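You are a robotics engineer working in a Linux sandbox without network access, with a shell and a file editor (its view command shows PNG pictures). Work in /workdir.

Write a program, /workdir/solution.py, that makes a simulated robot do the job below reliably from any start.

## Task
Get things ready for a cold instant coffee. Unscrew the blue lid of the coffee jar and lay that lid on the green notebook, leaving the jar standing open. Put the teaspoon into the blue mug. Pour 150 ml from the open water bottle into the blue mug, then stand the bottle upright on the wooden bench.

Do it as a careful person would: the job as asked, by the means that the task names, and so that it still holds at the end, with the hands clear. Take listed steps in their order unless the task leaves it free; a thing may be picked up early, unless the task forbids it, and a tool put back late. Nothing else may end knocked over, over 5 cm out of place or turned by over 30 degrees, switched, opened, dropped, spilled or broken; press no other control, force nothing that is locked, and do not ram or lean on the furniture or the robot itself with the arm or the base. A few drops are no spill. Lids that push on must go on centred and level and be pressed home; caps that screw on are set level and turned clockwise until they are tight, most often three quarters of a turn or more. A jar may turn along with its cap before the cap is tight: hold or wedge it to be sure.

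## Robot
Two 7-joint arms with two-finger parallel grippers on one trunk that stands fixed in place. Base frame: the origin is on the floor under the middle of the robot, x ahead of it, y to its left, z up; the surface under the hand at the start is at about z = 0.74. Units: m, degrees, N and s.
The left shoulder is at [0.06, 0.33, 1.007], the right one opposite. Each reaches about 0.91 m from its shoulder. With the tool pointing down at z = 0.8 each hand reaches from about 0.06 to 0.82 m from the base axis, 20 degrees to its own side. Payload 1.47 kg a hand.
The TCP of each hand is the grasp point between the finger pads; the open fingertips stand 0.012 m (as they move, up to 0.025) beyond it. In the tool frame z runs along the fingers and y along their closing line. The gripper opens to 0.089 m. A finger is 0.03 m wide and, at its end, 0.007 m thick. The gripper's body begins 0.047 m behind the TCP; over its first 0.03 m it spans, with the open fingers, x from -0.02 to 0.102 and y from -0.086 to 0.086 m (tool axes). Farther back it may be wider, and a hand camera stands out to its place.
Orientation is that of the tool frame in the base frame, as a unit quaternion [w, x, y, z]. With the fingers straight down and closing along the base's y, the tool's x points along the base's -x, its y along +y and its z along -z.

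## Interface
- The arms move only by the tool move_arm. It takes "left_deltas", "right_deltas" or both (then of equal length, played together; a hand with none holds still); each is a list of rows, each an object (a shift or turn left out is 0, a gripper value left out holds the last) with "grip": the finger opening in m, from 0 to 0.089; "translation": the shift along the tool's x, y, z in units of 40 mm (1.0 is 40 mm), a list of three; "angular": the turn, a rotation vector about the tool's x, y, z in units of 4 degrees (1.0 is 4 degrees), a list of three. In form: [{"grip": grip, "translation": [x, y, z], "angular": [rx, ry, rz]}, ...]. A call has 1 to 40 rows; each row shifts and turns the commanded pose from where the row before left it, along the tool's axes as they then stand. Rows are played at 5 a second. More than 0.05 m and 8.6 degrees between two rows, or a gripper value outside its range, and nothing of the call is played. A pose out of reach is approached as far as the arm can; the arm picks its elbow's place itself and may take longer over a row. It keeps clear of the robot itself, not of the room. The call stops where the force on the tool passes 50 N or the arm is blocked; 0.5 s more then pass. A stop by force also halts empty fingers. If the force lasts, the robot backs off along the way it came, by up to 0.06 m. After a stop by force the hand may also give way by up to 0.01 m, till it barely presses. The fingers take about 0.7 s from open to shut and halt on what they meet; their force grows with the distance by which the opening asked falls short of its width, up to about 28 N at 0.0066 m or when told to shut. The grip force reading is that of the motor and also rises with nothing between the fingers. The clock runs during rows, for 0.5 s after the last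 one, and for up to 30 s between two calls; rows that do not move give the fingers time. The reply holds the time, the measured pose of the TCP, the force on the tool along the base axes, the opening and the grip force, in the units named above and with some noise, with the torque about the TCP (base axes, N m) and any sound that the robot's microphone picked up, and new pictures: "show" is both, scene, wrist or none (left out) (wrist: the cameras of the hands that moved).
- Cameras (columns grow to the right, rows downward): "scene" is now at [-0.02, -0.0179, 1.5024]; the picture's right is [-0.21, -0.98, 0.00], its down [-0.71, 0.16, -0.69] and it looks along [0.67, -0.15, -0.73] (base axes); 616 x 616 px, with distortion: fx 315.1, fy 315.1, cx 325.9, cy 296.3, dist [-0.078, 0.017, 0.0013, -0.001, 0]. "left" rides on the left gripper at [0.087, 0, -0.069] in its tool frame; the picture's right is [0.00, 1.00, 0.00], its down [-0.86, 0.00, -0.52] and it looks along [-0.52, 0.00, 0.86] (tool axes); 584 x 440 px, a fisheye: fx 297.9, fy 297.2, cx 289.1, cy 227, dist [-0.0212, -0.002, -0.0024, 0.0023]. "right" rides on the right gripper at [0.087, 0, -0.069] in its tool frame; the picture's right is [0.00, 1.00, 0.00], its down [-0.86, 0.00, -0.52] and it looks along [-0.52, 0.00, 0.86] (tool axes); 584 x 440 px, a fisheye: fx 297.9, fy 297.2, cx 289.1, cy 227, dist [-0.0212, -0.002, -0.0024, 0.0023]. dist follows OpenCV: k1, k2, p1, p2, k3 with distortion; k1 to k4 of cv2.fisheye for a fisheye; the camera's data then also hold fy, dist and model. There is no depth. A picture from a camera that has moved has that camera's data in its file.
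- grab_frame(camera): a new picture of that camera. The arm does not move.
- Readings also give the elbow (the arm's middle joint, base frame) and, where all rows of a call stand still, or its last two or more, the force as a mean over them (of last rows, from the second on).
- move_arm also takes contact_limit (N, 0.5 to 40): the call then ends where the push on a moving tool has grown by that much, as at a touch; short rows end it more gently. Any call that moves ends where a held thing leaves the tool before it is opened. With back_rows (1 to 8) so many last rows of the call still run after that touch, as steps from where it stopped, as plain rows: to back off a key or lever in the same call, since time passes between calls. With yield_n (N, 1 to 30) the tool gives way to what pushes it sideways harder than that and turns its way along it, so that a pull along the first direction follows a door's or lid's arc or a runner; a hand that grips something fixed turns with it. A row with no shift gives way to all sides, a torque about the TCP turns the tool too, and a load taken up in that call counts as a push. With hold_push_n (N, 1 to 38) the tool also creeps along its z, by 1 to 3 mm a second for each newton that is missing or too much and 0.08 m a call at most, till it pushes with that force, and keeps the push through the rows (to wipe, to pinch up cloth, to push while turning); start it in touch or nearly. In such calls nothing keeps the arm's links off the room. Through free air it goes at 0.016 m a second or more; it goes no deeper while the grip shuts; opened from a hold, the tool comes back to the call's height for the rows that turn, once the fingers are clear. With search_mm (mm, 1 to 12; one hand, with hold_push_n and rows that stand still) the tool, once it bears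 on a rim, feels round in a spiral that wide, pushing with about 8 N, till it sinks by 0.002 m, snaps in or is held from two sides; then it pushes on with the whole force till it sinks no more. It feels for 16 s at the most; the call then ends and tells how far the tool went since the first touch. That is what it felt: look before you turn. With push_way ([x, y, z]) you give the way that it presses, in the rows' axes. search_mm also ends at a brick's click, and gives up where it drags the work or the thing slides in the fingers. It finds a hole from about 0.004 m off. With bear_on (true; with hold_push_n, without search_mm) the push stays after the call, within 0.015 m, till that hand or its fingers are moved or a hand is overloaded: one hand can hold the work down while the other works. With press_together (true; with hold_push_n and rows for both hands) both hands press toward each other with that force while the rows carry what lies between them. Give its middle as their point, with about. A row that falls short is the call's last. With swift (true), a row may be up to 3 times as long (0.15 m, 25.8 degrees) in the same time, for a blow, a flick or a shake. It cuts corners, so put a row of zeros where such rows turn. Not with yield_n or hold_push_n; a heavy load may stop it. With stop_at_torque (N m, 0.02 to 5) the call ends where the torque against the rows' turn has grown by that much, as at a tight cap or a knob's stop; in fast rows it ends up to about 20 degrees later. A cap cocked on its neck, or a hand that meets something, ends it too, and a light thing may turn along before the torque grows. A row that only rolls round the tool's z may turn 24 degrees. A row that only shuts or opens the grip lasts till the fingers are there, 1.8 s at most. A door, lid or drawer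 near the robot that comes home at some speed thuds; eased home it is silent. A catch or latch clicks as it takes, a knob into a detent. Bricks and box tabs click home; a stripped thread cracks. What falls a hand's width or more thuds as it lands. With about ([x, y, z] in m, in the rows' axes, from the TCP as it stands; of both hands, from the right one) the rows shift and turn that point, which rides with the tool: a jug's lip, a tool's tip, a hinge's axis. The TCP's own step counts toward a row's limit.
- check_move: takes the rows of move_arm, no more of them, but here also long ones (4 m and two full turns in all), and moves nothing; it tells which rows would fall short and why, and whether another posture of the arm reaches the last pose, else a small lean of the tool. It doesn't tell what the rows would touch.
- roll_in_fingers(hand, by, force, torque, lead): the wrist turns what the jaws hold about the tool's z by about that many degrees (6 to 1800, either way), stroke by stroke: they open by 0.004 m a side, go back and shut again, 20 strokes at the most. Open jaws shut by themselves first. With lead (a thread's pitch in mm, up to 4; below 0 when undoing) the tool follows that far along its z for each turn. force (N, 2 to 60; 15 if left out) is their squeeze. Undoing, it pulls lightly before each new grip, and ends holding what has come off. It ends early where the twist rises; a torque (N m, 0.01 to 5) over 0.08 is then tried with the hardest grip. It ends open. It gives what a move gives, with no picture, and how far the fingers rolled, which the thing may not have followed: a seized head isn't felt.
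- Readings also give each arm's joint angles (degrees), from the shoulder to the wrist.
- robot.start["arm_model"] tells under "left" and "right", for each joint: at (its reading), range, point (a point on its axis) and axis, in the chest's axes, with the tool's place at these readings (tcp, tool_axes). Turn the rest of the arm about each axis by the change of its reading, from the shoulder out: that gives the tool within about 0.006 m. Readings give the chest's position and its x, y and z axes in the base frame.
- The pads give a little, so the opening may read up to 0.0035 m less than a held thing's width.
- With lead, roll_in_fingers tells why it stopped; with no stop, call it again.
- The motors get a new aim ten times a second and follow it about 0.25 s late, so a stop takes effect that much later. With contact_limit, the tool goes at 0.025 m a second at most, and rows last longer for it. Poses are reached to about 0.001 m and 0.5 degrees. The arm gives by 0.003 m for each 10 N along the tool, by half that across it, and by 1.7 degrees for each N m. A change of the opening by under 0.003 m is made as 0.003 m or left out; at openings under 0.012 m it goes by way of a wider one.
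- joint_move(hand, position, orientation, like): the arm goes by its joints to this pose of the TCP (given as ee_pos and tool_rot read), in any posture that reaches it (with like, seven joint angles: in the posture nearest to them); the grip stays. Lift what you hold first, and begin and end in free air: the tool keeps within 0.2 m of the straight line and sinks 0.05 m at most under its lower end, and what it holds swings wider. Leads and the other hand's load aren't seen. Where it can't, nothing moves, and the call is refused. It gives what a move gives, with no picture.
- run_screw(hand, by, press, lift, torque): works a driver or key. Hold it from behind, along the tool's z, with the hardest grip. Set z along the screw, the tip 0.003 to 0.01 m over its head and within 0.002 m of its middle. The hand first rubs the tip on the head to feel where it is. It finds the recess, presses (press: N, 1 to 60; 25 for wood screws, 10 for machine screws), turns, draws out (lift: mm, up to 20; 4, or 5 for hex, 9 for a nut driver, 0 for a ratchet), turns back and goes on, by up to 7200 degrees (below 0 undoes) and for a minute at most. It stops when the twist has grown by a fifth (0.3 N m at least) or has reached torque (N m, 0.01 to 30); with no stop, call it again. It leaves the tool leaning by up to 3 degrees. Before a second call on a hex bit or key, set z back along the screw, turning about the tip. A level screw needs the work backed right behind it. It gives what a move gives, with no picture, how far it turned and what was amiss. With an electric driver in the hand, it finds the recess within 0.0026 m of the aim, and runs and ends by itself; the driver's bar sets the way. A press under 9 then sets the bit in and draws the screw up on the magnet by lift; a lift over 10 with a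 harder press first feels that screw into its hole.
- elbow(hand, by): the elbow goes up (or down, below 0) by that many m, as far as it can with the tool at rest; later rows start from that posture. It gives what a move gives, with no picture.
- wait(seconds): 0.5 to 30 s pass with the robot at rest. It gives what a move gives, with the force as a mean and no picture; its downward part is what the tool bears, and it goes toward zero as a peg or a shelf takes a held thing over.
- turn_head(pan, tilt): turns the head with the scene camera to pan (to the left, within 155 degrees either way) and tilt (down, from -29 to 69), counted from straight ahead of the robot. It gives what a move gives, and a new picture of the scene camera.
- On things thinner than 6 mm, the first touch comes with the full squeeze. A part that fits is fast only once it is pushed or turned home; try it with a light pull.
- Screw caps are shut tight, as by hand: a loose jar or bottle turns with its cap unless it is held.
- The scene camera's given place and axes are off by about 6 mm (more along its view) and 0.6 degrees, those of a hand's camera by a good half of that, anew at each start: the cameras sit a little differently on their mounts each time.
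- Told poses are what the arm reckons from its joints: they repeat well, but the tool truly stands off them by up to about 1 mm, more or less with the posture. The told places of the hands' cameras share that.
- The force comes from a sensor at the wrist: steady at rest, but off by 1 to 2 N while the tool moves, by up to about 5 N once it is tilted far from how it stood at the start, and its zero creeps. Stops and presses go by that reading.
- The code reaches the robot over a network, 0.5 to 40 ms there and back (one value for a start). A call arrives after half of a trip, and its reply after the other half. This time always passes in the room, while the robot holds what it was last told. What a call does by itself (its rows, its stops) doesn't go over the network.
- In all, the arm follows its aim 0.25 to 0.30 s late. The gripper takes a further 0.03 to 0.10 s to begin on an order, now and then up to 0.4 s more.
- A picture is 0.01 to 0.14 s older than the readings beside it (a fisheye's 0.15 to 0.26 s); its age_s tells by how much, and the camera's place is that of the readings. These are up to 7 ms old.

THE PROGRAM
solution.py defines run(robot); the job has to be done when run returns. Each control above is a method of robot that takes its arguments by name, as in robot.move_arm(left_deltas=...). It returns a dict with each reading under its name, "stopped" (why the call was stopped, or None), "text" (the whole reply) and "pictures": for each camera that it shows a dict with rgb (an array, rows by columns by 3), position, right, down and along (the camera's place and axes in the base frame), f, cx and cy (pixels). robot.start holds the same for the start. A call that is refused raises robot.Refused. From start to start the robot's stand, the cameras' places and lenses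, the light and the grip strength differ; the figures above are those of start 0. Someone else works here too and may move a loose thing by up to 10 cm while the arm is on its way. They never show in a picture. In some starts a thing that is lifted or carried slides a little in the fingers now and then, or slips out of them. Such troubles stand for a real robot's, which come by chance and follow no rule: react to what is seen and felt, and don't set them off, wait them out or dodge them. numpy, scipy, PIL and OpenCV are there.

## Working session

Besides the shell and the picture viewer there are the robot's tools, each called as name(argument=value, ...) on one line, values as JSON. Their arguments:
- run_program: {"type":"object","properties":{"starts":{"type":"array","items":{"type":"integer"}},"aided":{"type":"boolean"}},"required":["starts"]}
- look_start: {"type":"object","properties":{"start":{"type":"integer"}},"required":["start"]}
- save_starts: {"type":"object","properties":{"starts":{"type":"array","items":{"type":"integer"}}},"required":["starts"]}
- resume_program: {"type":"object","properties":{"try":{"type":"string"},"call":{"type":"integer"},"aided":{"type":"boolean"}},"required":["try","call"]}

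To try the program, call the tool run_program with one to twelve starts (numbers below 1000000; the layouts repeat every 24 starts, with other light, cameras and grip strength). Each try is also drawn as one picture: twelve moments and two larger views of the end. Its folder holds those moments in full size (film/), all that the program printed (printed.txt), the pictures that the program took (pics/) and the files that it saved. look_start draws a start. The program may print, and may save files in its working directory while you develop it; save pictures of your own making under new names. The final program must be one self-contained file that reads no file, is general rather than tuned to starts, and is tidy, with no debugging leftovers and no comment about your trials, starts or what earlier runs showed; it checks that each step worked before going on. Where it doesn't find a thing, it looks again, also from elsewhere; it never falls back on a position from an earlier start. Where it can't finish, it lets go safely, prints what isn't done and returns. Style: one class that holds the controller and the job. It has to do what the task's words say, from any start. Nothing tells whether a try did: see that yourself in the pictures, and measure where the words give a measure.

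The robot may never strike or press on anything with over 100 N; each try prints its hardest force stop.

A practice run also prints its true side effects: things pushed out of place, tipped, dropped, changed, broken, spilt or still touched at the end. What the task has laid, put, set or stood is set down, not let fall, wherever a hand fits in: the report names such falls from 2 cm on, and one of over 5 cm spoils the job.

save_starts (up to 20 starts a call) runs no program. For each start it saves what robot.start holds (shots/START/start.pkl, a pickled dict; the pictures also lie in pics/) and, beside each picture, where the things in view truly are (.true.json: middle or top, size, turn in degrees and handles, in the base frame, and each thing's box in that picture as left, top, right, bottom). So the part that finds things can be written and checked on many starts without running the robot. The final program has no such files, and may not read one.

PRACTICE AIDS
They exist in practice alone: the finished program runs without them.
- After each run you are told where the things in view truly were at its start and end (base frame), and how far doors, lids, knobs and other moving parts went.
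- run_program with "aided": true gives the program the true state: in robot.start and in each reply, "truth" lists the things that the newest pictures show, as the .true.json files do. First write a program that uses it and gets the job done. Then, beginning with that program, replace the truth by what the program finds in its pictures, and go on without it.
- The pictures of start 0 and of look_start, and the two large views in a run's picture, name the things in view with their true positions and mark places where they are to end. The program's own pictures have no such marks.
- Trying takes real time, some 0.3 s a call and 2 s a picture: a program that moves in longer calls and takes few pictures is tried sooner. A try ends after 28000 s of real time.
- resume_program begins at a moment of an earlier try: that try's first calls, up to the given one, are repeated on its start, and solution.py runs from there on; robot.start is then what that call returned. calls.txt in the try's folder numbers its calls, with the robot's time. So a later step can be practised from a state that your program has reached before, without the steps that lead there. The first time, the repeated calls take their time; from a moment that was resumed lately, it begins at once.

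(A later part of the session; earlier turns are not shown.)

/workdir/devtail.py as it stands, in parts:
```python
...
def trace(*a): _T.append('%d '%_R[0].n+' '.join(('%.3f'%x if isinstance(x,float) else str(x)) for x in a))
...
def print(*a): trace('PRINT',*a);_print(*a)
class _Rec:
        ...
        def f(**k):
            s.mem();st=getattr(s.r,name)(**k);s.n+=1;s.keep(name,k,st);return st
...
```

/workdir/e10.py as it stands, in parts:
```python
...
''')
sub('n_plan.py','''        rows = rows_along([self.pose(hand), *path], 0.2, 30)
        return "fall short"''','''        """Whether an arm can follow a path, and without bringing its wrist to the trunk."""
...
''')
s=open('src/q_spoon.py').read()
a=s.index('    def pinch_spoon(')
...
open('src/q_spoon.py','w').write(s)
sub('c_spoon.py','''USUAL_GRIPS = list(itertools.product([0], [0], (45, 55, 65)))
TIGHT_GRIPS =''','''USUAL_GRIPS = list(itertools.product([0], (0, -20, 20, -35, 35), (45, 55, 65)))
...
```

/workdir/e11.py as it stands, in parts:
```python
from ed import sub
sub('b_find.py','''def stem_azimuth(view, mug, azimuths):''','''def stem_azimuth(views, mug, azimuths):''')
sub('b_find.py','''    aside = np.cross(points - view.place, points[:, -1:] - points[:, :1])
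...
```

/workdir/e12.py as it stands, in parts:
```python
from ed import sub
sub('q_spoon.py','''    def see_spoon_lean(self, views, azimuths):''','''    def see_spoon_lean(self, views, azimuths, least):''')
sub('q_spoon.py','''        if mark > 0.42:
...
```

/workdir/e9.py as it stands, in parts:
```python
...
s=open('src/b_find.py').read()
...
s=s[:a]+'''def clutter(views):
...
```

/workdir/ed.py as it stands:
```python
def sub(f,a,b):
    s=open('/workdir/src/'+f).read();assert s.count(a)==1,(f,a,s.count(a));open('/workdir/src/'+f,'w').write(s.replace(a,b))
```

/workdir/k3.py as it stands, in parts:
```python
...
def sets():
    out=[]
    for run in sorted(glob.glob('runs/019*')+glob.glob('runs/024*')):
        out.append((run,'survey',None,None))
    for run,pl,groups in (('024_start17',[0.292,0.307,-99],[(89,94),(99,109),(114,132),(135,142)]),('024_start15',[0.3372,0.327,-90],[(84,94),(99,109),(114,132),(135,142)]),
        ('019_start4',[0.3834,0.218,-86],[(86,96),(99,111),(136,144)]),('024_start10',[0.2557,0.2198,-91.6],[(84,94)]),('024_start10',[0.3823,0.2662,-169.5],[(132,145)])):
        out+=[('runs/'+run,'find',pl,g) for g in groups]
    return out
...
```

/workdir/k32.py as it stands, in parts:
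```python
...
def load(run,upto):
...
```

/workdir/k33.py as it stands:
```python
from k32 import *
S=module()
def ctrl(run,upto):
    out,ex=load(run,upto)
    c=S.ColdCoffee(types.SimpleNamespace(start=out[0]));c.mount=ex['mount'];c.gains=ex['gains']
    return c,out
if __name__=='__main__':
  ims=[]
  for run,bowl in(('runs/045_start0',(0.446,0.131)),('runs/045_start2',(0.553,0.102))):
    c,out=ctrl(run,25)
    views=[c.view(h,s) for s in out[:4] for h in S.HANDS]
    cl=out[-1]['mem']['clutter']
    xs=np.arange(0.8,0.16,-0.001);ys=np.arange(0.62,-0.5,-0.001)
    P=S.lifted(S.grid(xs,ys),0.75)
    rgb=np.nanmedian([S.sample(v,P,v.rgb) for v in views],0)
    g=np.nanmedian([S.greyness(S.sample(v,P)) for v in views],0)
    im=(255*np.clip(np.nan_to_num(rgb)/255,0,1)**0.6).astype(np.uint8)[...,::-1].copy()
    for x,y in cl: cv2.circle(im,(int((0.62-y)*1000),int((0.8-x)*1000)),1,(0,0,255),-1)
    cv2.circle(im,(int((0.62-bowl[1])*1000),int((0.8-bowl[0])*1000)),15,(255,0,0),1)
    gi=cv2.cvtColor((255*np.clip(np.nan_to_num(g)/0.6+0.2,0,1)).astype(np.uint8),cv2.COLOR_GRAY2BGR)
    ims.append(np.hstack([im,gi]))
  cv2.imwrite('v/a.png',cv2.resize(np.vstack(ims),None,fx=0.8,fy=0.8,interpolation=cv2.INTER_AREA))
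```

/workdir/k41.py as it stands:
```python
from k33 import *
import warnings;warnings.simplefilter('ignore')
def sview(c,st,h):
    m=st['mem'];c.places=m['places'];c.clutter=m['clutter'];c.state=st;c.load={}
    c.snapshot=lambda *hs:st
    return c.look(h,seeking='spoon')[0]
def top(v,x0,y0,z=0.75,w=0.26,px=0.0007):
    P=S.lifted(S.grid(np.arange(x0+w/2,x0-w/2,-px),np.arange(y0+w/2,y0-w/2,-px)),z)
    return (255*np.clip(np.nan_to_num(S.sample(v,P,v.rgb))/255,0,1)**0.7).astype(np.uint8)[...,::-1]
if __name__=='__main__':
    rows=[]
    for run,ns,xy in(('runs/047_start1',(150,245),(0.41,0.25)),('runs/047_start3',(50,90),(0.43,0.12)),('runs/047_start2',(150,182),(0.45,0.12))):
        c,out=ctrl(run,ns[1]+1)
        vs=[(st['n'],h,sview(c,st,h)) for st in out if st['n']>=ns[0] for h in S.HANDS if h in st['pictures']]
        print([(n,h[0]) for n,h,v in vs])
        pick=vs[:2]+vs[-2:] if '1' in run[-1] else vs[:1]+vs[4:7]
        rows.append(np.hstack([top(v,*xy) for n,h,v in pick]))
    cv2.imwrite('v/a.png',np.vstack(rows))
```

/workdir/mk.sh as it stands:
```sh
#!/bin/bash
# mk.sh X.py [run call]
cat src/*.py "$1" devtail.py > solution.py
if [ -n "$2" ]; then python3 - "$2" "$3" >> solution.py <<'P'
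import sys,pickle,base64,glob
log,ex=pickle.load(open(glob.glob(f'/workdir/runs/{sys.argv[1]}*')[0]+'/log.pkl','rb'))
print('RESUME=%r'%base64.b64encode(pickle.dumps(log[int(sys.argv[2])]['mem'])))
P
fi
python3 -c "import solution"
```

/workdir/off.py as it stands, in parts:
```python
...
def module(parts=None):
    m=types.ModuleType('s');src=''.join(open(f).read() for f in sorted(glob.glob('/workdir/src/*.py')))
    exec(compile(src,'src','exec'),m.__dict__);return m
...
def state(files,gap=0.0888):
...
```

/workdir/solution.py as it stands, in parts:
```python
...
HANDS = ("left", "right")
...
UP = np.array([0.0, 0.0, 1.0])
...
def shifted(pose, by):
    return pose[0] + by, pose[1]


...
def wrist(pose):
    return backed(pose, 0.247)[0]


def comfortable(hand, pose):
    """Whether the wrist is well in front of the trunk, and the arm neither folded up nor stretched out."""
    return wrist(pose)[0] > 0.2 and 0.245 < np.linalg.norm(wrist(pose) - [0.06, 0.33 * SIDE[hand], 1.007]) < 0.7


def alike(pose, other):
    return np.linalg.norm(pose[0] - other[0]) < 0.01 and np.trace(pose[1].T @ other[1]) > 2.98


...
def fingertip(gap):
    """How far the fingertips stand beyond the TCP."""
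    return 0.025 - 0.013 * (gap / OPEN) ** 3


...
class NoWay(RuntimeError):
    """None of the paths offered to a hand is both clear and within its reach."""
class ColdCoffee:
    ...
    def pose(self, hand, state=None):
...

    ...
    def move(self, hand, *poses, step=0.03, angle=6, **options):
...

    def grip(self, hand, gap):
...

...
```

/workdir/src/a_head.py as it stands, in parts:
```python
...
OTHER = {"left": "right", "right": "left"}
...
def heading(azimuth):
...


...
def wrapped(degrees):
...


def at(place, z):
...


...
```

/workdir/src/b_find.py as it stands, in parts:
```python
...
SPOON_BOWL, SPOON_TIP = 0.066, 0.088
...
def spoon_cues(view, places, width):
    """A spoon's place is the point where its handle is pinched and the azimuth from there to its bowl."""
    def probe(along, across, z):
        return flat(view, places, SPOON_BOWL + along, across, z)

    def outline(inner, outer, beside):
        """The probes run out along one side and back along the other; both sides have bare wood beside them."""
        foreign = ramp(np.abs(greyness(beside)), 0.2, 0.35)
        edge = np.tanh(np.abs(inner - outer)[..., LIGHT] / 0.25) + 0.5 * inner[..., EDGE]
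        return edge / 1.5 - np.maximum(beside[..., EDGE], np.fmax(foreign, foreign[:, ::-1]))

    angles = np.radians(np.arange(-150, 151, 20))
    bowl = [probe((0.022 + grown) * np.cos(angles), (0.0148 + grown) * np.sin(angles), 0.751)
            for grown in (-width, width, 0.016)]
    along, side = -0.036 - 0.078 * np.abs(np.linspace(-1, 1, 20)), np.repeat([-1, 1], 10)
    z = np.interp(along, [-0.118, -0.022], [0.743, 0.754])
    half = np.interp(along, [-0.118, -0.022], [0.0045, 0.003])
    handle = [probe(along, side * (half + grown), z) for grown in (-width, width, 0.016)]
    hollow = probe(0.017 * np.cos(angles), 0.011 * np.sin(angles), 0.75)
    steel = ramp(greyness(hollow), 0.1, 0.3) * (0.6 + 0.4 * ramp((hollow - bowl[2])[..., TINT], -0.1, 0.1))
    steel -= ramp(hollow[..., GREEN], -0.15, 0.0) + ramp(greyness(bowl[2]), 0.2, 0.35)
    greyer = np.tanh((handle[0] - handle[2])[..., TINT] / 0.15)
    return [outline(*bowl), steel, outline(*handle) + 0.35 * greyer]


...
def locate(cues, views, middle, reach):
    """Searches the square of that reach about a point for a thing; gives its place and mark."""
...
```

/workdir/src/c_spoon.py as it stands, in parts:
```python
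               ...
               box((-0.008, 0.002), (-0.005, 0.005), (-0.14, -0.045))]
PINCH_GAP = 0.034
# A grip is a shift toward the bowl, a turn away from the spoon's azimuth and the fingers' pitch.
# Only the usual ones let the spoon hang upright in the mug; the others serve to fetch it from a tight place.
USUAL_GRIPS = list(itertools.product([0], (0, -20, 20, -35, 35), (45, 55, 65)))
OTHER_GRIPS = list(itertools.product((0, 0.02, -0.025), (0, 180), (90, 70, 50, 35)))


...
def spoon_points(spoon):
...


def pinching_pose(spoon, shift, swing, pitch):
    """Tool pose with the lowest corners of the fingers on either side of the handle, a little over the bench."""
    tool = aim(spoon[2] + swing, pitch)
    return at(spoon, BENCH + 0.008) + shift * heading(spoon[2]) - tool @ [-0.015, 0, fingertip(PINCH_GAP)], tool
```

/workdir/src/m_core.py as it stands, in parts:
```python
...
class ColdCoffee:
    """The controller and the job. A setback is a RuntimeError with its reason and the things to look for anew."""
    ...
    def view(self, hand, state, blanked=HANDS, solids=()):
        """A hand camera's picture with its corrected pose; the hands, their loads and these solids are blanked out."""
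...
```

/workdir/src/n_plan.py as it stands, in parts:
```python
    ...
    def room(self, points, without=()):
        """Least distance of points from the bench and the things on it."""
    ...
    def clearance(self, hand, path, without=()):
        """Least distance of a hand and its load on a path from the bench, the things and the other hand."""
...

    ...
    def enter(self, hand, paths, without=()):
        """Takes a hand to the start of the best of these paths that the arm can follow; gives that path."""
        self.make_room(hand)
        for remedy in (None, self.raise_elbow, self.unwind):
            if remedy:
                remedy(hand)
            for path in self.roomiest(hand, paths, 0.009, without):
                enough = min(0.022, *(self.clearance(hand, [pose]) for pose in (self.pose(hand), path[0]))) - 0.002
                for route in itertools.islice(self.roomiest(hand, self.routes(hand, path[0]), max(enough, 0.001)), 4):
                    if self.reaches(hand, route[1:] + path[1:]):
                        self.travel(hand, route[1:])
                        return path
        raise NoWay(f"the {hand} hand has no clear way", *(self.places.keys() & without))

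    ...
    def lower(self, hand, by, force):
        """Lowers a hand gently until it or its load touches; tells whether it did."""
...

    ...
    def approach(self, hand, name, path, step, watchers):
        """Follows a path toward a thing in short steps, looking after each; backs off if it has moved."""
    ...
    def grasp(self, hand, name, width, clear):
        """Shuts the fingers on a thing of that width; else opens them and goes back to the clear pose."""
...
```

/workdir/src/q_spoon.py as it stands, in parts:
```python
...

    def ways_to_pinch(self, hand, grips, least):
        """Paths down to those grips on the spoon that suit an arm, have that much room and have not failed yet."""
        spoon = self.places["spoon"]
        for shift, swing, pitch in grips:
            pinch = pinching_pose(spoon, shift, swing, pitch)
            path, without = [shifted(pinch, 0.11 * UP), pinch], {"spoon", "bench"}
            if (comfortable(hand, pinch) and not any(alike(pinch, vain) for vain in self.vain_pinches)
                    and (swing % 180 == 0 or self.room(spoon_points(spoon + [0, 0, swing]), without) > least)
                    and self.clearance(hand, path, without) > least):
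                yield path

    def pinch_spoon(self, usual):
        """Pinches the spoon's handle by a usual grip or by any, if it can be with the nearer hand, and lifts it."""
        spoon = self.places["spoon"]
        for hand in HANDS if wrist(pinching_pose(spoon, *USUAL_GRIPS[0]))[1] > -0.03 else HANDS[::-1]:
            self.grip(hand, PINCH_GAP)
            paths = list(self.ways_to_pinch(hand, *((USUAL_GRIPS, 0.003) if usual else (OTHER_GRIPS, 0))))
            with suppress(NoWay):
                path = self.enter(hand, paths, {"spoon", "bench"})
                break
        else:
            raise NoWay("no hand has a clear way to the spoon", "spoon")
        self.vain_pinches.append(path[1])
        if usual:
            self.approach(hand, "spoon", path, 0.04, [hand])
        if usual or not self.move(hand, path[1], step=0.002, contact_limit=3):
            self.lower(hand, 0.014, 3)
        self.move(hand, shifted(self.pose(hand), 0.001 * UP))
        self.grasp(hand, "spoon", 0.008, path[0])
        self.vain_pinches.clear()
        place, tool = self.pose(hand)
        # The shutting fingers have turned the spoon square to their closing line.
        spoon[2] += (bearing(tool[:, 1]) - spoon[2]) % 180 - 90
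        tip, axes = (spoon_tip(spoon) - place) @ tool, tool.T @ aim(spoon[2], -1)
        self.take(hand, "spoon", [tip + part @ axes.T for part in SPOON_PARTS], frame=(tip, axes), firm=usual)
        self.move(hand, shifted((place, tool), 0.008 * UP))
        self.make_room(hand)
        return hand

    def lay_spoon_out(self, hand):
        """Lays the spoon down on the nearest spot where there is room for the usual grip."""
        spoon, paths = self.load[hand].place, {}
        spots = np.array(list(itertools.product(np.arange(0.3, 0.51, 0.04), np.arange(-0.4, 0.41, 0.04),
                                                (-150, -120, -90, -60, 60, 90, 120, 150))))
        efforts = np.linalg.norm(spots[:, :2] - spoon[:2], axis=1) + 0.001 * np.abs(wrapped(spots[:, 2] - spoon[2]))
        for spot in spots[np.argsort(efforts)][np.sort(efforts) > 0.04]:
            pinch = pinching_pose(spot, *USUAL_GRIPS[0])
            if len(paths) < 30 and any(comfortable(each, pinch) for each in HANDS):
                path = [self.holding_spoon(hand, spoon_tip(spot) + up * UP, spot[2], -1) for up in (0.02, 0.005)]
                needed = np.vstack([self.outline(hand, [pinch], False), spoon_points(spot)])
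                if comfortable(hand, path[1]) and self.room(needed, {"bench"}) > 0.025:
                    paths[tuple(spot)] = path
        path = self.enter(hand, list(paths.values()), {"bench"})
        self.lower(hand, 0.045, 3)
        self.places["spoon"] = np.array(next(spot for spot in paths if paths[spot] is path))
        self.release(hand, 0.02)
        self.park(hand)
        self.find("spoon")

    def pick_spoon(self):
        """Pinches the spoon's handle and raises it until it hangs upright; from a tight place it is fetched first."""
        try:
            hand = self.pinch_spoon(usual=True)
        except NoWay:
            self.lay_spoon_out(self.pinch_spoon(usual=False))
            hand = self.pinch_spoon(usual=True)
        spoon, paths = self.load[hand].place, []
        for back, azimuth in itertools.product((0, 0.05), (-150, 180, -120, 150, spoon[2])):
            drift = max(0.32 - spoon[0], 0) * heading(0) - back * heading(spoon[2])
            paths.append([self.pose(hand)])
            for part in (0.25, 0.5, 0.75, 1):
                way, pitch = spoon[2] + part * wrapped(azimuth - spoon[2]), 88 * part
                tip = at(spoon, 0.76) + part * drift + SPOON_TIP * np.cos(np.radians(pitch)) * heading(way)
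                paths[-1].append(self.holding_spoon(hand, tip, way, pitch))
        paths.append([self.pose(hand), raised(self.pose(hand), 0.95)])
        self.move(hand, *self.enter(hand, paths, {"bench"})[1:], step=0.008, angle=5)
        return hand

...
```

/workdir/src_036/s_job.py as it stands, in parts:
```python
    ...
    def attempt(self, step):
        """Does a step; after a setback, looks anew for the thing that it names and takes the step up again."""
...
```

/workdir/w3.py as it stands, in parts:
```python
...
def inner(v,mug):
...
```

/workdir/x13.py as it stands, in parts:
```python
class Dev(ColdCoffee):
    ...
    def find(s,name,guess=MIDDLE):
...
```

View /workdir/v/a.png

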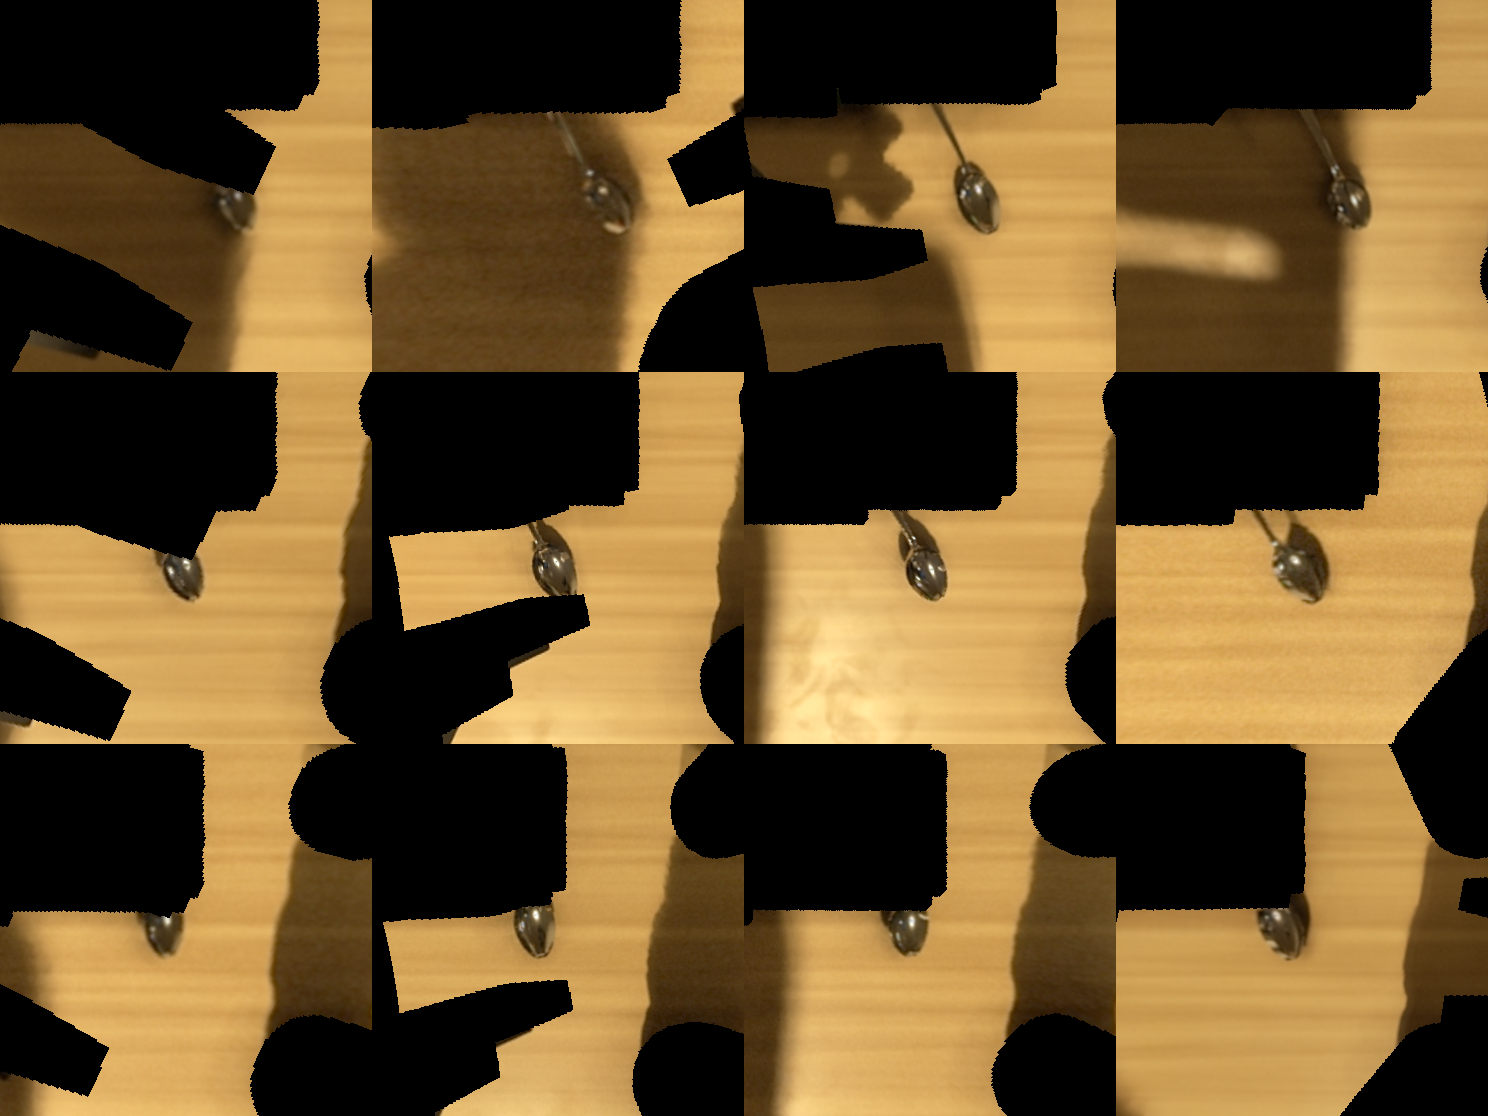

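```bash
cd /workdir && cat off.py | head -30; cat > k42.py <<'E'
# data set of spoon views with true places
from k41 import *
D=[]
for run in sorted(glob.glob('runs/047_*')+glob.glob('runs/045_*')+glob.glob('runs/046_*')):
    c,out=ctrl(run,2000);group=[];true=None
    def flush():
        global group
        if len(group)>=2 and true is not None: D.append(dict(run=run[5:],n=group[0][0]['n'],true=true,states=group[:],mount=c.mount,gains=c.gains))
        group=[]
    last=None
    for st in out[1:]:
        m=st['mem'];t=[t for t in st.get('truth',[]) if t['name']=='teaspoon']
        if t:
            t=t[0];new=np.array([*(np.array(t['centre'][:2])-0.022*S.heading(t['yaw'])[:2]),t['yaw'],t['tilt'],t['centre'][2]])
            if true is not None and np.abs(new-true)[:2].max()>0.004: flush()
            true=new
        if m['load'] or st['n']<8: continue
        for h in S.HANDS:
            if h in st['pictures']: group.append((st,h))
    flush()
for d in D: print(d['run'],d['n'],d['true'].round(3).tolist(),len(d['states']))
D=[d for d in D if d['true'][4]<0.78]
for d in D: d['states']=d['states'][:30]
pickle.dump(D,open('spd.pkl','wb'))
E
python3 k42.py; ls -la spd.pkl; cat k34.py | head -30
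```

```text
# offline helpers: rebuild states from saved pictures
import json,glob,pickle,cv2,numpy as np,importlib.util,sys,types,os
from scipy.spatial.transform import Rotation
np.set_printoptions(precision=4,suppress=True,linewidth=180)
def module(parts=None):
    m=types.ModuleType('s');src=''.join(open(f).read() for f in sorted(glob.glob('/workdir/src/*.py')))
    exec(compile(src,'src','exec'),m.__dict__);return m
CT=np.array([[0,1,0],[-0.8557,0,-0.5175],[-0.5175,0,0.8557]])
def pic(f):
    f=f.replace('.png','');d=json.load(open(f+'.json'));d['rgb']=cv2.imread(f+'.png')[...,::-1].copy();return d
def state(files,gap=0.0888):
    st={'pictures':{}}
    for h,y in(('left',2),('right',-2)):
        st[h+'_ee_pos']=[0,y,3];st[h+'_tool_rot']=[1,0,0,0];st[h+'_finger_gap']=gap
    for f in files:
        h='left' if 'left' in os.path.basename(f) else 'right';d=pic(f);st['pictures'][h]=d
        M=np.array([d['right'],d['down'],d['along']]);R=Rotation.from_matrix(M.T@CT)
        st[h+'_ee_pos']=np.array(d['position'])-R.apply([0.087,0,-0.069]);x,y,z,w=R.as_quat();st[h+'_tool_rot']=[w,x,y,z]
    return st
def show(v,g=0.6):return (255*np.clip(np.nan_to_num(v.rgb,nan=0)/255,0,1)**g).astype(np.uint8)[...,::-1].copy()
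def replay(run,S):
    """returns controller with the run's calibration and the list of states that have pictures"""
    log,ex=pickle.load(open(f'{run}/log.pkl','rb'))
    files={h:sorted(glob.glob(f'{run}/pics/*_{h}.png')) for h in('left','right')};k={'left':0,'right':0};out=[]
    for st in log:
        for h in('left','right'):
            if h in st['pictures']:
                while np.abs(np.array(json.load(open(files[h][k[h]][:-3]+'json'))['position'])-st['pictures'][h]['position']).max()>2e-4:k[h]+=1
                st['pictures'][h]['rgb']=cv2.imread(files[h][k[h]])[...,::-1].copy();st['pictures'][h]['file']=files[h][k[h]];k[h]+=1
        if st['pictures']:out.append(st)
045_start0 19 [0.33, 0.172, -90.0, 0.0, 0.747] 7
045_start0 31 [0.314, 0.264, -89.0, 18.0, 0.747] 13
045_start0 88 [0.485, -0.045, -134.0, 13.0, 0.747] 10
045_start0 143 [0.333, 0.119, -122.0, 18.0, 0.747] 10
045_start0 181 [0.415, 0.167, -149.0, 13.0, 0.747] 12
045_start0 245 [0.499, 0.176, -139.0, 14.0, 0.76] 114
045_start1 19 [0.33, 0.272, -90.0, 0.0, 0.747] 8
045_start1 51 [0.508, 0.001, -164.0, 0.0, 0.747] 10
045_start1 111 [0.335, 0.198, -150.0, 5.0, 0.747] 10
045_start1 153 [0.264, 0.145, 27.0, 176.0, 0.748] 112
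045_start1 624 [0.161, 0.04, 19.0, 18.0, 0.747] 2
045_start2 19 [0.33, 0.222, -90.0, 0.0, 0.747] 8
045_start2 50 [0.564, 0.094, -164.0, 5.0, 0.747] 12
045_start2 102 [0.606, 0.147, -140.0, 14.0, 0.759] 280
045_start3 19 [0.33, 0.172, -90.0, 0.0, 0.747] 6
045_start3 29 [0.261, 0.218, -85.0, 0.0, 0.747] 135
046_start4 15 [0.33, 0.272, -90.0, 0.0, 0.747] 12
046_start4 87 [0.395, -0.089, -163.0, 72.0, 0.813] 11
046_start5 15 [0.33, 0.222, -90.0, 0.0, 0.747] 12
046_start5 74 [0.396, -0.137, -164.0, 73.0, 0.813] 11
046_start6 15 [0.33, 0.172, -90.0, 0.0, 0.747] 12
046_start6 75 [0.393, -0.179, -154.0, 73.0, 0.813] 11
047_start0 19 [0.33, 0.172, -90.0, 0.0, 0.747] 8
047_start0 51 [0.519, -0.099, 164.0, 176.0, 0.748] 50
047_start1 19 [0.33, 0.272, -90.0, 0.0, 0.747] 8
047_start1 51 [0.503, -0.013, 175.0, 13.0, 0.747] 8
047_start1 110 [0.333, 0.197, -152.0, 13.0, 0.747] 10
047_start1 152 [0.459, 0.245, -153.0, 12.0, 0.757] 38
047_start2 19 [0.33, 0.222, -90.0, 0.0, 0.747] 8
047_start2 50 [0.565, 0.095, -164.0, 5.0, 0.747] 8
047_start2 109 [0.344, 0.121, -150.0, 5.0, 0.747] 10
047_start2 151 [0.518, 0.15, -167.0, 15.0, 0.761] 54
047_start3 19 [0.33, 0.172, -90.0, 0.0, 0.747] 8
047_start3 50 [0.479, 0.155, -151.0, 13.0, 0.758] 70
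-rw-r--r-- 1 agent agent 357836532 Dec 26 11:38 spd.pkl
from k33 import *
from functools import partial
from scipy.spatial import cKDTree
import warnings;warnings.simplefilter('ignore')
def blank(c,v,cl,z=0.755):
    v=types.SimpleNamespace(**vars(v));m=np.zeros(v.rgb.shape[:2],np.uint8)
    for q in S.project(v,S.lifted(cl[:,None]+0.005*np.array([[1,1],[1,-1],[-1,-1],[-1,1]]),z)): cv2.fillConvexPoly(m,q.astype(np.int32),1)
    v.layers=np.where(m[...,None]>0,np.float32('nan'),v.layers);return v
ims=[]
for run,upto,truth,groups in(('runs/045_start0',420,(0.496,0.174,-139),[(245,250),(260,263),(271,276),(392,397),(407,410)]),('runs/045_start2',300,(0.603,0.145,-140),[(102,107),(120,123),(131,136),(161,166,175),(212,217),(227,230),(238,257),(281,284),(292,295)])):
    c,out=ctrl(run,upto);by={s['n']:s for s in out}
    views=[c.view(h,s) for s in out[:4] for h in S.HANDS]
    c.places=out[4]['mem']['places'];cl=S.clutter(views);cl=cl[cKDTree([p[:2] for p in c.places.values()]).query(cl)[0]>0.1]
    xs=np.arange(0.8,0.16,-0.001);ys=np.arange(0.62,-0.5,-0.001);P=S.lifted(S.grid(xs,ys),0.75)
    im=(255*np.clip(np.nan_to_num(np.nanmedian([S.sample(v,P,v.rgb) for v in views],0))/255,0,1)**0.6).astype(np.uint8)[...,::-1].copy()
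    for x,y in cl: cv2.circle(im,(int((0.62-y)*1000),int((0.8-x)*1000)),1,(0,0,255),-1)
    ims.append(im);print(run,truth)
    for g in groups:
        vs=[c.view(h,by[n],things=('jar','mug','bottle')) for n in g for h in by[n]['pictures']]
        v=vs[-1];mid=v.place+v.axes[2]*(0.74-v.place[2])/v.axes[2][2]
        mid,reach=(np.array([mid[0],mid[1],0])-[0.066,0,0],0.13) if len(vs)==2 else (np.array([0.45,0.1,0]),0.25)
        for tag,ws in(('plain',vs),('blank',[blank(c,v,cl) for v in vs])):
            r=[S.locate(partial(S.spoon_cues,prop=p),ws,mid,reach) for p in(0,0.015,0.03)]
            print(' ',g,tag,*['%s %.2f'%(np.round(p,3),m) for p,m in r])
cv2.imwrite('v/a.png',cv2.resize(np.hstack(ims),None,fx=0.75,fy=0.75,interpolation=cv2.INTER_AREA))
```

```bash
cd /workdir && nproc && free -g | head -2 && cat > k43.py <<'E'
# sets of views (cropped layers kept in memory) for spoon recognition
from k41 import *
D=pickle.load(open('spd.pkl','rb'));sets=[]
def slim(v):
    v.layers=v.layers.astype(np.float16);del v.rgb;return v
for d in D:
    if d['n']<25: continue
    c=S.ColdCoffee(types.SimpleNamespace(start=None));c.mount=d['mount'];c.gains=d['gains']
    sts=d['states'];bowl=S.at(d['true'][:2]+0.066*S.heading(d['true'][2])[:2],0.75)
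    dist=lambda st,h:np.linalg.norm(np.array(st['pictures'][h]['position'])-bowl)
    both=[(st,h) for st,h in sts if len(st['pictures'])==2 and st[h+'_ee_pos'][2]<1.07 and st[S.OTHER[h]+'_ee_pos'][2]<1.075]
    if len(both)>=4: sets.append((d['run'],d['n'],'far',d['true'],[slim(sview(c,*x)) for x in both[:4]]))
    close=[(st,h) for st,h in sts if len(st['pictures'])==1 and 0.2<dist(st,h)<0.36 and st['pictures'][h]['along'][2]<-0.9]
    for a,b in list(zip(close[::2],close[1::2]))[:4]:
        if a[1]==b[1]: sets.append((d['run'],a[0]['n'],'close',d['true'],[slim(sview(c,*x)) for x in (a,b)]))
for run in sorted(glob.glob('runs/02[67]_*')+glob.glob('runs/037_*')+glob.glob('runs/04[567]_*')):
    try: c,out=ctrl(run,8)
    except Exception as e: print(run,e);continue
    n=int(run.split('start')[1]);y0=[0,0.1,0.05][n%3]
    sets.append((run[5:],0,'survey',np.array([0.33,0.172+y0,-90,0,0.747]),[slim(c.view('left',s)) for s in out[:4]]))
pickle.dump(sets,open('sps.pkl','wb'));print(len(sets),[sum(s[2]==k for s in sets) for k in('far','close','survey')])
E
python3 k43.py; cat > k44.py <<'E'
from off import *
import warnings;warnings.simplefilter('ignore')
from multiprocessing import Pool
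cv2.setNumThreads(1)
S=module();sets=pickle.load(open('sps.pkl','rb'))
def make(ridge=0,hid=0,bright=0):
    flat,ramp,greyness,LIGHT,EDGE,TINT,GREEN=S.flat,S.ramp,S.greyness,S.LIGHT,S.EDGE,S.TINT,S.GREEN
    def cues(view,places,width):
        def probe(along,across,z): return flat(view,places,0.066+along,across,z)
        def outline(inner,outer,beside,both=0):
            foreign=ramp(np.abs(greyness(beside)),0.2,0.35)
            edge=np.tanh(np.abs(inner-outer)[...,LIGHT]/0.25)+0.5*inner[...,EDGE]
            edge=(1-both)*edge+both*np.minimum(edge,edge[:,::-1])
            return edge/1.5-np.maximum(beside[...,EDGE],np.fmax(foreign,foreign[:,::-1]))
        angles=np.radians(np.arange(-150,151,20))
        bowl=[probe((0.022+g)*np.cos(angles),(0.0148+g)*np.sin(angles),0.751) for g in(-width,width,0.016)]
        along,side=-0.036-0.078*np.abs(np.linspace(-1,1,20)),np.repeat([-1,1],10)
        z=np.interp(along,[-0.118,-0.022],[0.743,0.754]);half=np.interp(along,[-0.118,-0.022],[0.0045,0.003])
        handle=[probe(along,side*(half+g),z) for g in(-width,width,0.016)]
        hollow=probe(0.017*np.cos(angles),0.011*np.sin(angles),0.75)
        steel=ramp(greyness(hollow),0.1,0.3)*(0.6+0.4*ramp((hollow-bowl[2])[...,TINT],-0.1,0.1))
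        steel-=ramp(hollow[...,GREEN],-0.15,0.0)+ramp(greyness(bowl[2]),0.2,0.35)
        if bright: steel-=ramp((hollow-bowl[2])[...,LIGHT],bright,bright+0.4)
        greyer=np.tanh((handle[0]-handle[2])[...,TINT]/0.15)
        if ridge==2: greyer=np.minimum(greyer,greyer[:,::-1])
        stem=outline(*handle,both=ridge==1)+0.35*greyer
        if ridge==3: stem=outline(*handle)+0.35*greyer-ramp(np.abs(handle[2]-handle[2][:,::-1])[...,LIGHT],0.3,0.9)*0.5
        if ridge==4: stem=outline(*handle)+0.35*np.tanh((greyness(handle[0])-greyness(handle[2]))/0.15)
        if ridge==5: stem=outline(*handle)+0.35*np.tanh((greyness(handle[0])-greyness(handle[2]))/0.15);stem=np.minimum(stem,stem[:,::-1])*0.5+0.5*stem
        if hid: stem=np.where(np.isnan(stem),hid*steel.mean(1,keepdims=True),stem)
        return [outline(*bowl),steel,stem]
    return cues
def one(a):
    i,kw=a;run,n,kind,true,vs=sets[i]
    vs=[types.SimpleNamespace(**{**vars(v),'layers':v.layers.astype(np.float32)}) for v in vs]
    S.spoon_cues=make(**kw) if kw is not None else ORIG
    p,m=S.locate(S.spoon_cues,vs,*((S.MIDDLE,0.7) if kind=='survey' else(true[:3],0.15)))
    b=lambda q:q[:2]+0.066*S.heading(q[2])[:2]
    db=np.linalg.norm(b(p)-b(true));da=abs(S.wrapped(p[2]-true[2]))
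    return kind,('ok' if db<0.012 and da<18 else 'dir' if db<0.012 else 'FALSE'),m,true[4]>0.752,(run,n,int(da))
ORIG=S.spoon_cues
if __name__=='__main__':
  with Pool(os.cpu_count()) as P:
    for kw in eval(sys.argv[1]):
        R=P.map(one,[(i,kw) for i in range(len(sets))],1);print(kw)
        for tag,f in(('survey',lambda r:r[0]=='survey'),('flat',lambda r:r[0]!='survey' and not r[3]),('propped',lambda r:r[3])):
            q=[r for r in R if f(r)];o=[r[2] for r in q if r[1]=='ok']
            print('  %-8s ok %d/%d  >.52: %d  median %.2f |'%(tag,len(o),len(q),sum(m>0.52 for m in o),np.median(o)),*['%s%s%.2f'%(r[0][0],r[1][0],r[2]) for r in q if r[1]!='ok' and r[2]>0.47])
        if len(sys.argv)>2: print([(r[4],r[0][0],r[1],round(r[2],2)) for r in R if r[0]!='survey' and (r[1]!='ok' or r[2]<0.52)])
E
time python3 k44.py "[None,dict(ridge=1),dict(ridge=3),dict(ridge=4),dict(hid=0.6),dict(bright=0.5)]"
```

```text
2
               total        used        free      shared  buff/cache   available
Mem:               3           0           2           0           1           3
78 [19, 27, 32]
None
  survey   ok 21/32  >.52: 21  median 0.73 | sF0.59 sF0.69 sF0.73 sF0.71 sF0.58 sF0.66 sF0.73 sF0.66 sF0.73 sF0.79 sF0.77
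  flat     ok 27/30  >.52: 23  median 0.67 | cF0.69 cd0.61
  propped  ok 4/16  >.52: 0  median 0.41 | fd0.50 cd0.50 cd0.52 cF0.76 cF0.51 cd0.51 cd0.52
{'ridge': 1}
  survey   ok 21/32  >.52: 21  median 0.69 | sF0.55 sF0.65 sF0.70 sF0.68 sF0.55 sF0.63 sF0.70 sF0.62 sF0.70 sF0.76 sF0.74
  flat     ok 28/30  >.52: 23  median 0.66 | cd0.59
  propped  ok 6/16  >.52: 0  median 0.37 | cF0.73 cF0.50 cd0.47
{'ridge': 3}
  survey   ok 21/32  >.52: 21  median 0.75 | sF0.51 sF0.68 sF0.74 sF0.70 sF0.51 sF0.61 sF0.74 sF0.60 sF0.73 sF0.79 sF0.77
  flat     ok 27/30  >.52: 19  median 0.66 | cd0.47
  propped  ok 3/16  >.52: 0  median 0.35 | cF0.55 cd0.48
{'ridge': 4}
  survey   ok 21/32  >.52: 21  median 0.82 | sF0.72 sF0.79 sF0.84 sF0.82 sF0.71 sF0.80 sF0.82 sF0.81 sF0.81 sF0.87 sF0.86
  flat     ok 28/30  >.52: 25  median 0.75 | cd0.65
  propped  ok 5/16  >.52: 0  median 0.40 | cF0.78 cF0.54
{'hid': 0.6}
  survey   ok 21/32  >.52: 21  median 0.72 | sF0.59 sF0.68 sF0.73 sF0.69 sF0.59 sF0.66 sF0.72 sF0.66 sF0.73 sF0.79 sF0.76
  flat     ok 30/30  >.52: 28  median 0.67 |
  propped  ok 6/16  >.52: 5  median 0.63 | cF0.76 cF0.51 cd0.49 cd0.51 cd0.62
{'bright': 0.5}
  survey   ok 21/32  >.52: 21  median 0.73 | sF0.59 sF0.69 sF0.73 sF0.71 sF0.59 sF0.66 sF0.73 sF0.66 sF0.73 sF0.79 sF0.77
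  flat     ok 28/30  >.52: 23  median 0.67 | cd0.56
  propped  ok 2/16  >.52: 0  median 0.37 | cd0.69 cd0.49 cd0.51
real	5m19.271s
user	9m24.678s
sys	1m0.705s
```

```bash
cd /workdir && python3 - <<'E'
import re
s=open('k44.py').read()
s=s.replace("    b=lambda q:","    if kind=='survey': true=true.copy();true[1]=min((0.172,0.222,0.272),key=lambda y:abs(y-p[1]))\n    b=lambda q:")
s=s.replace("for i in range(len(sets))],1)","for i in range(len(sets)) if sets[i][2]!='survey' or i%3==0],1)")
s=s.replace("        if hid:","        if ridge==6: stem=outline(*handle,both=1)+0.4*np.tanh((greyness(handle[0])-greyness(handle[2]))/0.15)\n        if hid:")
open('k44.py','w').write(s)
E
time python3 k44.py "[dict(ridge=4,hid=0.6,bright=0.5),dict(ridge=6,hid=0.6,bright=0.5),dict(ridge=6,hid=0.45,bright=0.5)]" v
```

```text
{'ridge': 4, 'hid': 0.6, 'bright': 0.5}
  survey   ok 10/10  >.52: 10  median 0.82 |
  flat     ok 30/30  >.52: 28  median 0.72 |
  propped  ok 7/16  >.52: 5  median 0.61 | cd0.69 cd0.62
[(('045_start0', 88, 0), 'f', 'ok', np.float64(0.52)), (('045_start0', 245, 128), 'f', 'FALSE', np.float64(0.34)), (('045_start0', 260, 177), 'c', 'dir', np.float64(0.41)), (('045_start0', 271, 127), 'c', 'FALSE', np.float64(0.38)), (('045_start2', 102, 7), 'f', 'ok', np.float64(0.39)), (('047_start0', 51, 5), 'f', 'ok', np.float64(0.38)), (('047_start1', 241, 152), 'c', 'dir', np.float64(0.69)), (('047_start2', 151, 5), 'f', 'ok', np.float64(0.35)), (('047_start2', 166, 155), 'c', 'FALSE', np.float64(0.46)), (('047_start2', 177, 104), 'c', 'dir', np.float64(0.45)), (('047_start2', 225, 165), 'c', 'dir', np.float64(0.4)), (('047_start2', 236, 104), 'c', 'dir', np.float64(0.47)), (('047_start3', 141, 19), 'c', 'dir', np.float64(0.62))]
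{'ridge': 6, 'hid': 0.6, 'bright': 0.5}
  survey   ok 10/10  >.52: 10  median 0.80 |
  flat     ok 30/30  >.52: 29  median 0.72 |
  propped  ok 8/16  >.52: 6  median 0.63 | cd0.62
[(('045_start0', 245, 31), 'f', 'dir', np.float64(0.32)), (('045_start0', 260, 19), 'c', 'dir', np.float64(0.4)), (('045_start0', 271, 128), 'c', 'FALSE', np.float64(0.36)), (('045_start2', 102, 9), 'f', 'ok', np.float64(0.35)), (('047_start0', 51, 5), 'f', 'ok', np.float64(0.38)), (('047_start2', 151, 5), 'f', 'ok', np.float64(0.35)), (('047_start2', 166, 155), 'c', 'FALSE', np.float64(0.46)), (('047_start2', 177, 104), 'c', 'dir', np.float64(0.43)), (('047_start2', 225, 170), 'c', 'dir', np.float64(0.39)), (('047_start2', 236, 104), 'c', 'dir', np.float64(0.44)), (('047_start3', 141, 19), 'c', 'dir', np.float64(0.62))]
{'ridge': 6, 'hid': 0.45, 'bright': 0.5}
  survey   ok 10/10  >.52: 10  median 0.80 |
  flat     ok 30/30  >.52: 28  median 0.72 |
  propped  ok 7/16  >.52: 5  median 0.54 | cd0.67 cd0.55
[(('045_start0', 88, 0), 'f', 'ok', np.float64(0.51)), (('045_start0', 245, 31), 'f', 'dir', np.float64(0.32)), (('045_start0', 260, 19), 'c', 'dir', np.float64(0.4)), (('045_start0', 271, 128), 'c', 'FALSE', np.float64(0.36)), (('045_start2', 102, 9), 'f', 'ok', np.float64(0.35)), (('047_start0', 51, 5), 'f', 'ok', np.float64(0.35)), (('047_start1', 241, 151), 'c', 'dir', np.float64(0.67)), (('047_start2', 151, 5), 'f', 'ok', np.float64(0.35)), (('047_start2', 166, 155), 'c', 'FALSE', np.float64(0.46)), (('047_start2', 177, 104), 'c', 'dir', np.float64(0.43)), (('047_start2', 225, 170), 'c', 'dir', np.float64(0.39)), (('047_start2', 236, 104), 'c', 'dir', np.float64(0.44)), (('047_start3', 141, 19), 'c', 'dir', np.float64(0.55))]
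real	1m36.719s
user	2m50.432s
sys	0m18.306s
```

```bash
cd /workdir && rm -f spd.pkl && cat > e13.py <<'E'
from ed import sub
sub('b_find.py','''    def outline(inner, outer, beside):
        """The probes run out along one side and back along the other; both sides have bare wood beside them."""
        foreign = ramp(np.abs(greyness(beside)), 0.2, 0.35)
        edge = np.tanh(np.abs(inner - outer)[..., LIGHT] / 0.25) + 0.5 * inner[..., EDGE]
        return edge / 1.5 - np.maximum(beside[..., EDGE], np.fmax(foreign, foreign[:, ::-1]))
''','''    def outline(inner, outer, beside, paired):
        """The probes run out along one side and back along the other; both sides have bare wood beside them."""
        foreign = ramp(np.abs(greyness(beside)), 0.2, 0.35)
        edge = np.tanh(np.abs(inner - outer)[..., LIGHT] / 0.25) + 0.5 * inner[..., EDGE]
        edge = np.minimum(edge, edge[:, ::-1]) if paired else edge
        return edge / 1.5 - np.maximum(beside[..., EDGE], np.fmax(foreign, foreign[:, ::-1]))
''')
sub('b_find.py','''    greyer = np.tanh((handle[0] - handle[2])[..., TINT] / 0.15)
    return [outline(*bowl), steel, outline(*handle) + 0.35 * greyer]
''','''    steel -= ramp((hollow - bowl[2])[..., LIGHT], 0.5, 0.9)
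    stem = outline(*handle, paired=True) + 0.4 * np.tanh((greyness(handle[0]) - greyness(handle[2])) / 0.15)
    # Where the handle is hidden, a bowl that is plainly steel vouches for it in part.
    return [outline(*bowl, paired=False), steel, np.where(np.isnan(stem), 0.6 * steel.mean(1, keepdims=True), stem)]
''')
sub('c_spoon.py','''PINCH_GAP = 0.034
# A grip is a shift toward the bowl, a turn away from the spoon's azimuth and the fingers' pitch.
# Only the usual ones let the spoon hang upright in the mug; the others serve to fetch it from a tight place.
USUAL_GRIPS = list(itertools.product([0], (0, -20, 20, -35, 35), (45, 55, 65)))
OTHER_GRIPS = list(itertools.product((0, 0.02, -0.025), (0, 180), (90, 70, 50, 35)))
''','''# A way to pinch it is a shift toward the bowl, a turn away from the spoon's azimuth and the fingers' pitch.
# Only the usual grip lets the spoon hang upright in the mug; the others serve to fetch it from a tight place.
USUAL_GRIP = SimpleNamespace(gap=0.034, width=0.008, room=0.003,
                             ways=list(itertools.product([0], (0, -20, 20, -35, 35), (45, 55, 65))))
HANDLE_GRIP = SimpleNamespace(gap=0.034, width=0.008, room=0.003,
                              ways=list(itertools.product((0, 0.02, -0.025), (0, 180), (90, 70, 50, 35))))
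BOWL_GRIP = SimpleNamespace(gap=0.046, width=0.028, room=0,
                            ways=[(SPOON_BOWL + shift, swing, pitch) for pitch in (90, 70, 55)
                                  for shift, swing in ((-0.008, 0), (0.008, 180))])
''')
sub('c_spoon.py','''def pinching_pose(spoon, shift, swing, pitch):
    """Tool pose with the lowest corners of the fingers on either side of the handle, a little over the bench."""''','''def pinching_pose(spoon, shift=0, swing=0, pitch=45):
    """Tool pose with the lowest corners of the fingers on either side of the spoon, a little over the bench."""''')
sub('c_spoon.py','fingertip(PINCH_GAP)','fingertip(USUAL_GRIP.gap)')
s=open('src/q_spoon.py').read()
a=s.index('    def ways_to_pinch');b=s.index('        self.vain_pinches.clear()')
s=s[:a]+'''    def ways_to_pinch(self, hand, grip):
        """Paths down to a grip on the spoon that suit an arm, have room and have not failed yet."""
        spoon, without = self.places["spoon"], {"spoon", "bench"}
        for shift, swing, pitch in grip.ways:
            pinch = pinching_pose(spoon, shift, swing, pitch)
            path, swept = [shifted(pinch, 0.11 * UP), pinch], [spoon_points(spoon + [0, 0, by]) for by in (0, swing)]
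            if (comfortable(hand, pinch) and not any(alike(pinch, vain) for vain in self.vain_pinches)
                    and (grip is not USUAL_GRIP or self.room(np.vstack(swept), without) > grip.room)
                    and self.clearance(hand, path, without) > grip.room):
                yield path

    def pinch_spoon(self, grip):
        """Takes a grip on the spoon, if it can be with the nearer hand, and lifts it a little; gives that hand."""
        spoon, usual = self.places["spoon"], grip is USUAL_GRIP
        for hand in HANDS if wrist(pinching_pose(spoon))[1] > -0.03 else HANDS[::-1]:
            self.grip(hand, grip.gap)
            with suppress(NoWay):
                path = self.enter(hand, list(self.ways_to_pinch(hand, grip)), {"spoon", "bench"})
                break
        else:
            raise NoWay("no hand has a clear way to the spoon", "spoon")
        self.vain_pinches.append(path[1])
        if usual:
            self.approach(hand, "spoon", path, 0.04, [hand])
        if usual or not self.move(hand, path[1], step=0.002, contact_limit=3):
            self.lower(hand, 0.014, 3)
        self.move(hand, shifted(self.pose(hand), 0.001 * UP))
        self.grasp(hand, "spoon", grip.width, path[0])
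'''+s[b:]
open('src/q_spoon.py','w').write(s)
sub('q_spoon.py','''        self.move(hand, shifted((place, tool), 0.008 * UP))''','''        self.move(hand, shifted((place, tool), (0.008 if usual else 0.04) * UP), step=0.01)''')
sub('q_spoon.py','pinching_pose(spot, *USUAL_GRIPS[0])','pinching_pose(spot)')
sub('q_spoon.py','''    def pick_spoon(self):
        """Pinches the spoon's handle and raises it until it hangs upright; from a tight place it is fetched first."""
        try:
            hand = self.pinch_spoon(usual=True)
        except NoWay:
            self.lay_spoon_out(self.pinch_spoon(usual=False))
            hand = self.pinch_spoon(usual=True)
''','''    def fetch_spoon(self):
        """Takes the usual grip on the spoon; from a tight place it is first taken by another and laid out."""
        with suppress(NoWay):
            return self.pinch_spoon(USUAL_GRIP)
        try:
            hand = self.pinch_spoon(HANDLE_GRIP)
        except NoWay:
            hand = self.pinch_spoon(BOWL_GRIP)
        self.lay_spoon_out(hand)
        return self.pinch_spoon(USUAL_GRIP)

    def pick_spoon(self):
        """Pinches the spoon's handle and raises it until it hangs upright."""
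        hand = self.fetch_spoon()
''')
sub('n_plan.py','''        for remedy in (None, self.raise_elbow, self.unwind):
''','''        for remedy in (None, self.raise_elbow, self.unwind) if paths else ():
''')
E
python3 e13.py && ./fin.sh && awk 'length>120' solution.py; grep -n "PINCH_GAP\|_GRIPS" src/*; python3 k44.py "[None]"; python3 - <<'E'
import pickle
for r,ns in(('047_start0',(44,48)),('047_start1',(144,149)),('047_start2',(143,148)),('047_start3',(42,47))):
    log,_=pickle.load(open(f'/workdir/runs/{r}/log.pkl','rb'))
    print(r,[(x['n'],x['call'],list(x['mem']['load']),x['mem']['places'].get('spoon',0) is not 0) for x in log[ns[0]:ns[1]]])
E
```

```text
None
  survey   ok 10/10  >.52: 10  median 0.80 |
  flat     ok 30/30  >.52: 27  median 0.72 |
  propped  ok 8/16  >.52: 6  median 0.63 | cd0.62
047_start0 [(44, 'move_arm', [], True), (45, 'move_arm', [], True), (46, 'move_arm', [], True), (47, 'check_move', [], True)]
047_start1 [(144, 'move_arm', ['left'], False), (145, 'move_arm', [], True), (146, 'move_arm', [], True), (147, 'move_arm', [], True), (148, 'check_move', [], True)]
047_start2 [(143, 'move_arm', ['left'], False), (144, 'move_arm', [], True), (145, 'move_arm', [], True), (146, 'move_arm', [], True), (147, 'check_move', [], True)]
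047_start3 [(42, 'move_arm', ['left'], False), (43, 'move_arm', [], True), (44, 'move_arm', [], True), (45, 'move_arm', [], True), (46, 'check_move', [], True)]<stdin>:4: SyntaxWarning: "is not" with 'int' literal. Did you mean "!="?
```

```bash
cd /workdir && cat > x14.py <<'E'

class Dev(ColdCoffee):
    """goes on from a dropped spoon"""
    def truth(s,tag):
        for t in s.state.get('truth',[]):
            if t['name']=='teaspoon': trace('TRUTH',tag,t.get('centre'),t.get('yaw'),t.get('tilt'))
    def play(s,rows,**o):
        if s.robot.n>230: raise KeyError('call budget')
        return ColdCoffee.play(s,rows,**o)
    def pinch_spoon(s,grip):
        trace('PINCH',grip.width,len(grip.ways),s.places['spoon'])
        h=ColdCoffee.pinch_spoon(s,grip); trace('PINCHED',h,s.load[h].gap,s.load[h].rest[1][:,2]); return h
    def go(s):
        global TRIES
        TRIES=4
        try: s.find('spoon'); s.attempt(s.put_spoon); print('spoon in, lean',s.spoon_lean+s.mug_handle)
        except (RuntimeError,KeyError) as e: print('FAILED',e.args)
E
cat > tr.sh <<'E'
#!/bin/bash
for d in runs/$1*; do echo == $d; grep -E "FELL|TRUTH|DROP|STOP|PINCH|PRINT|lower|check_spoon|Error" $d/trace.txt | grep -v "changed by as much" | cut -c1-110; done; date
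E
chmod +x tr.sh; ./mk.sh x14.py 047_start0 46
```

```text
(no output)
```

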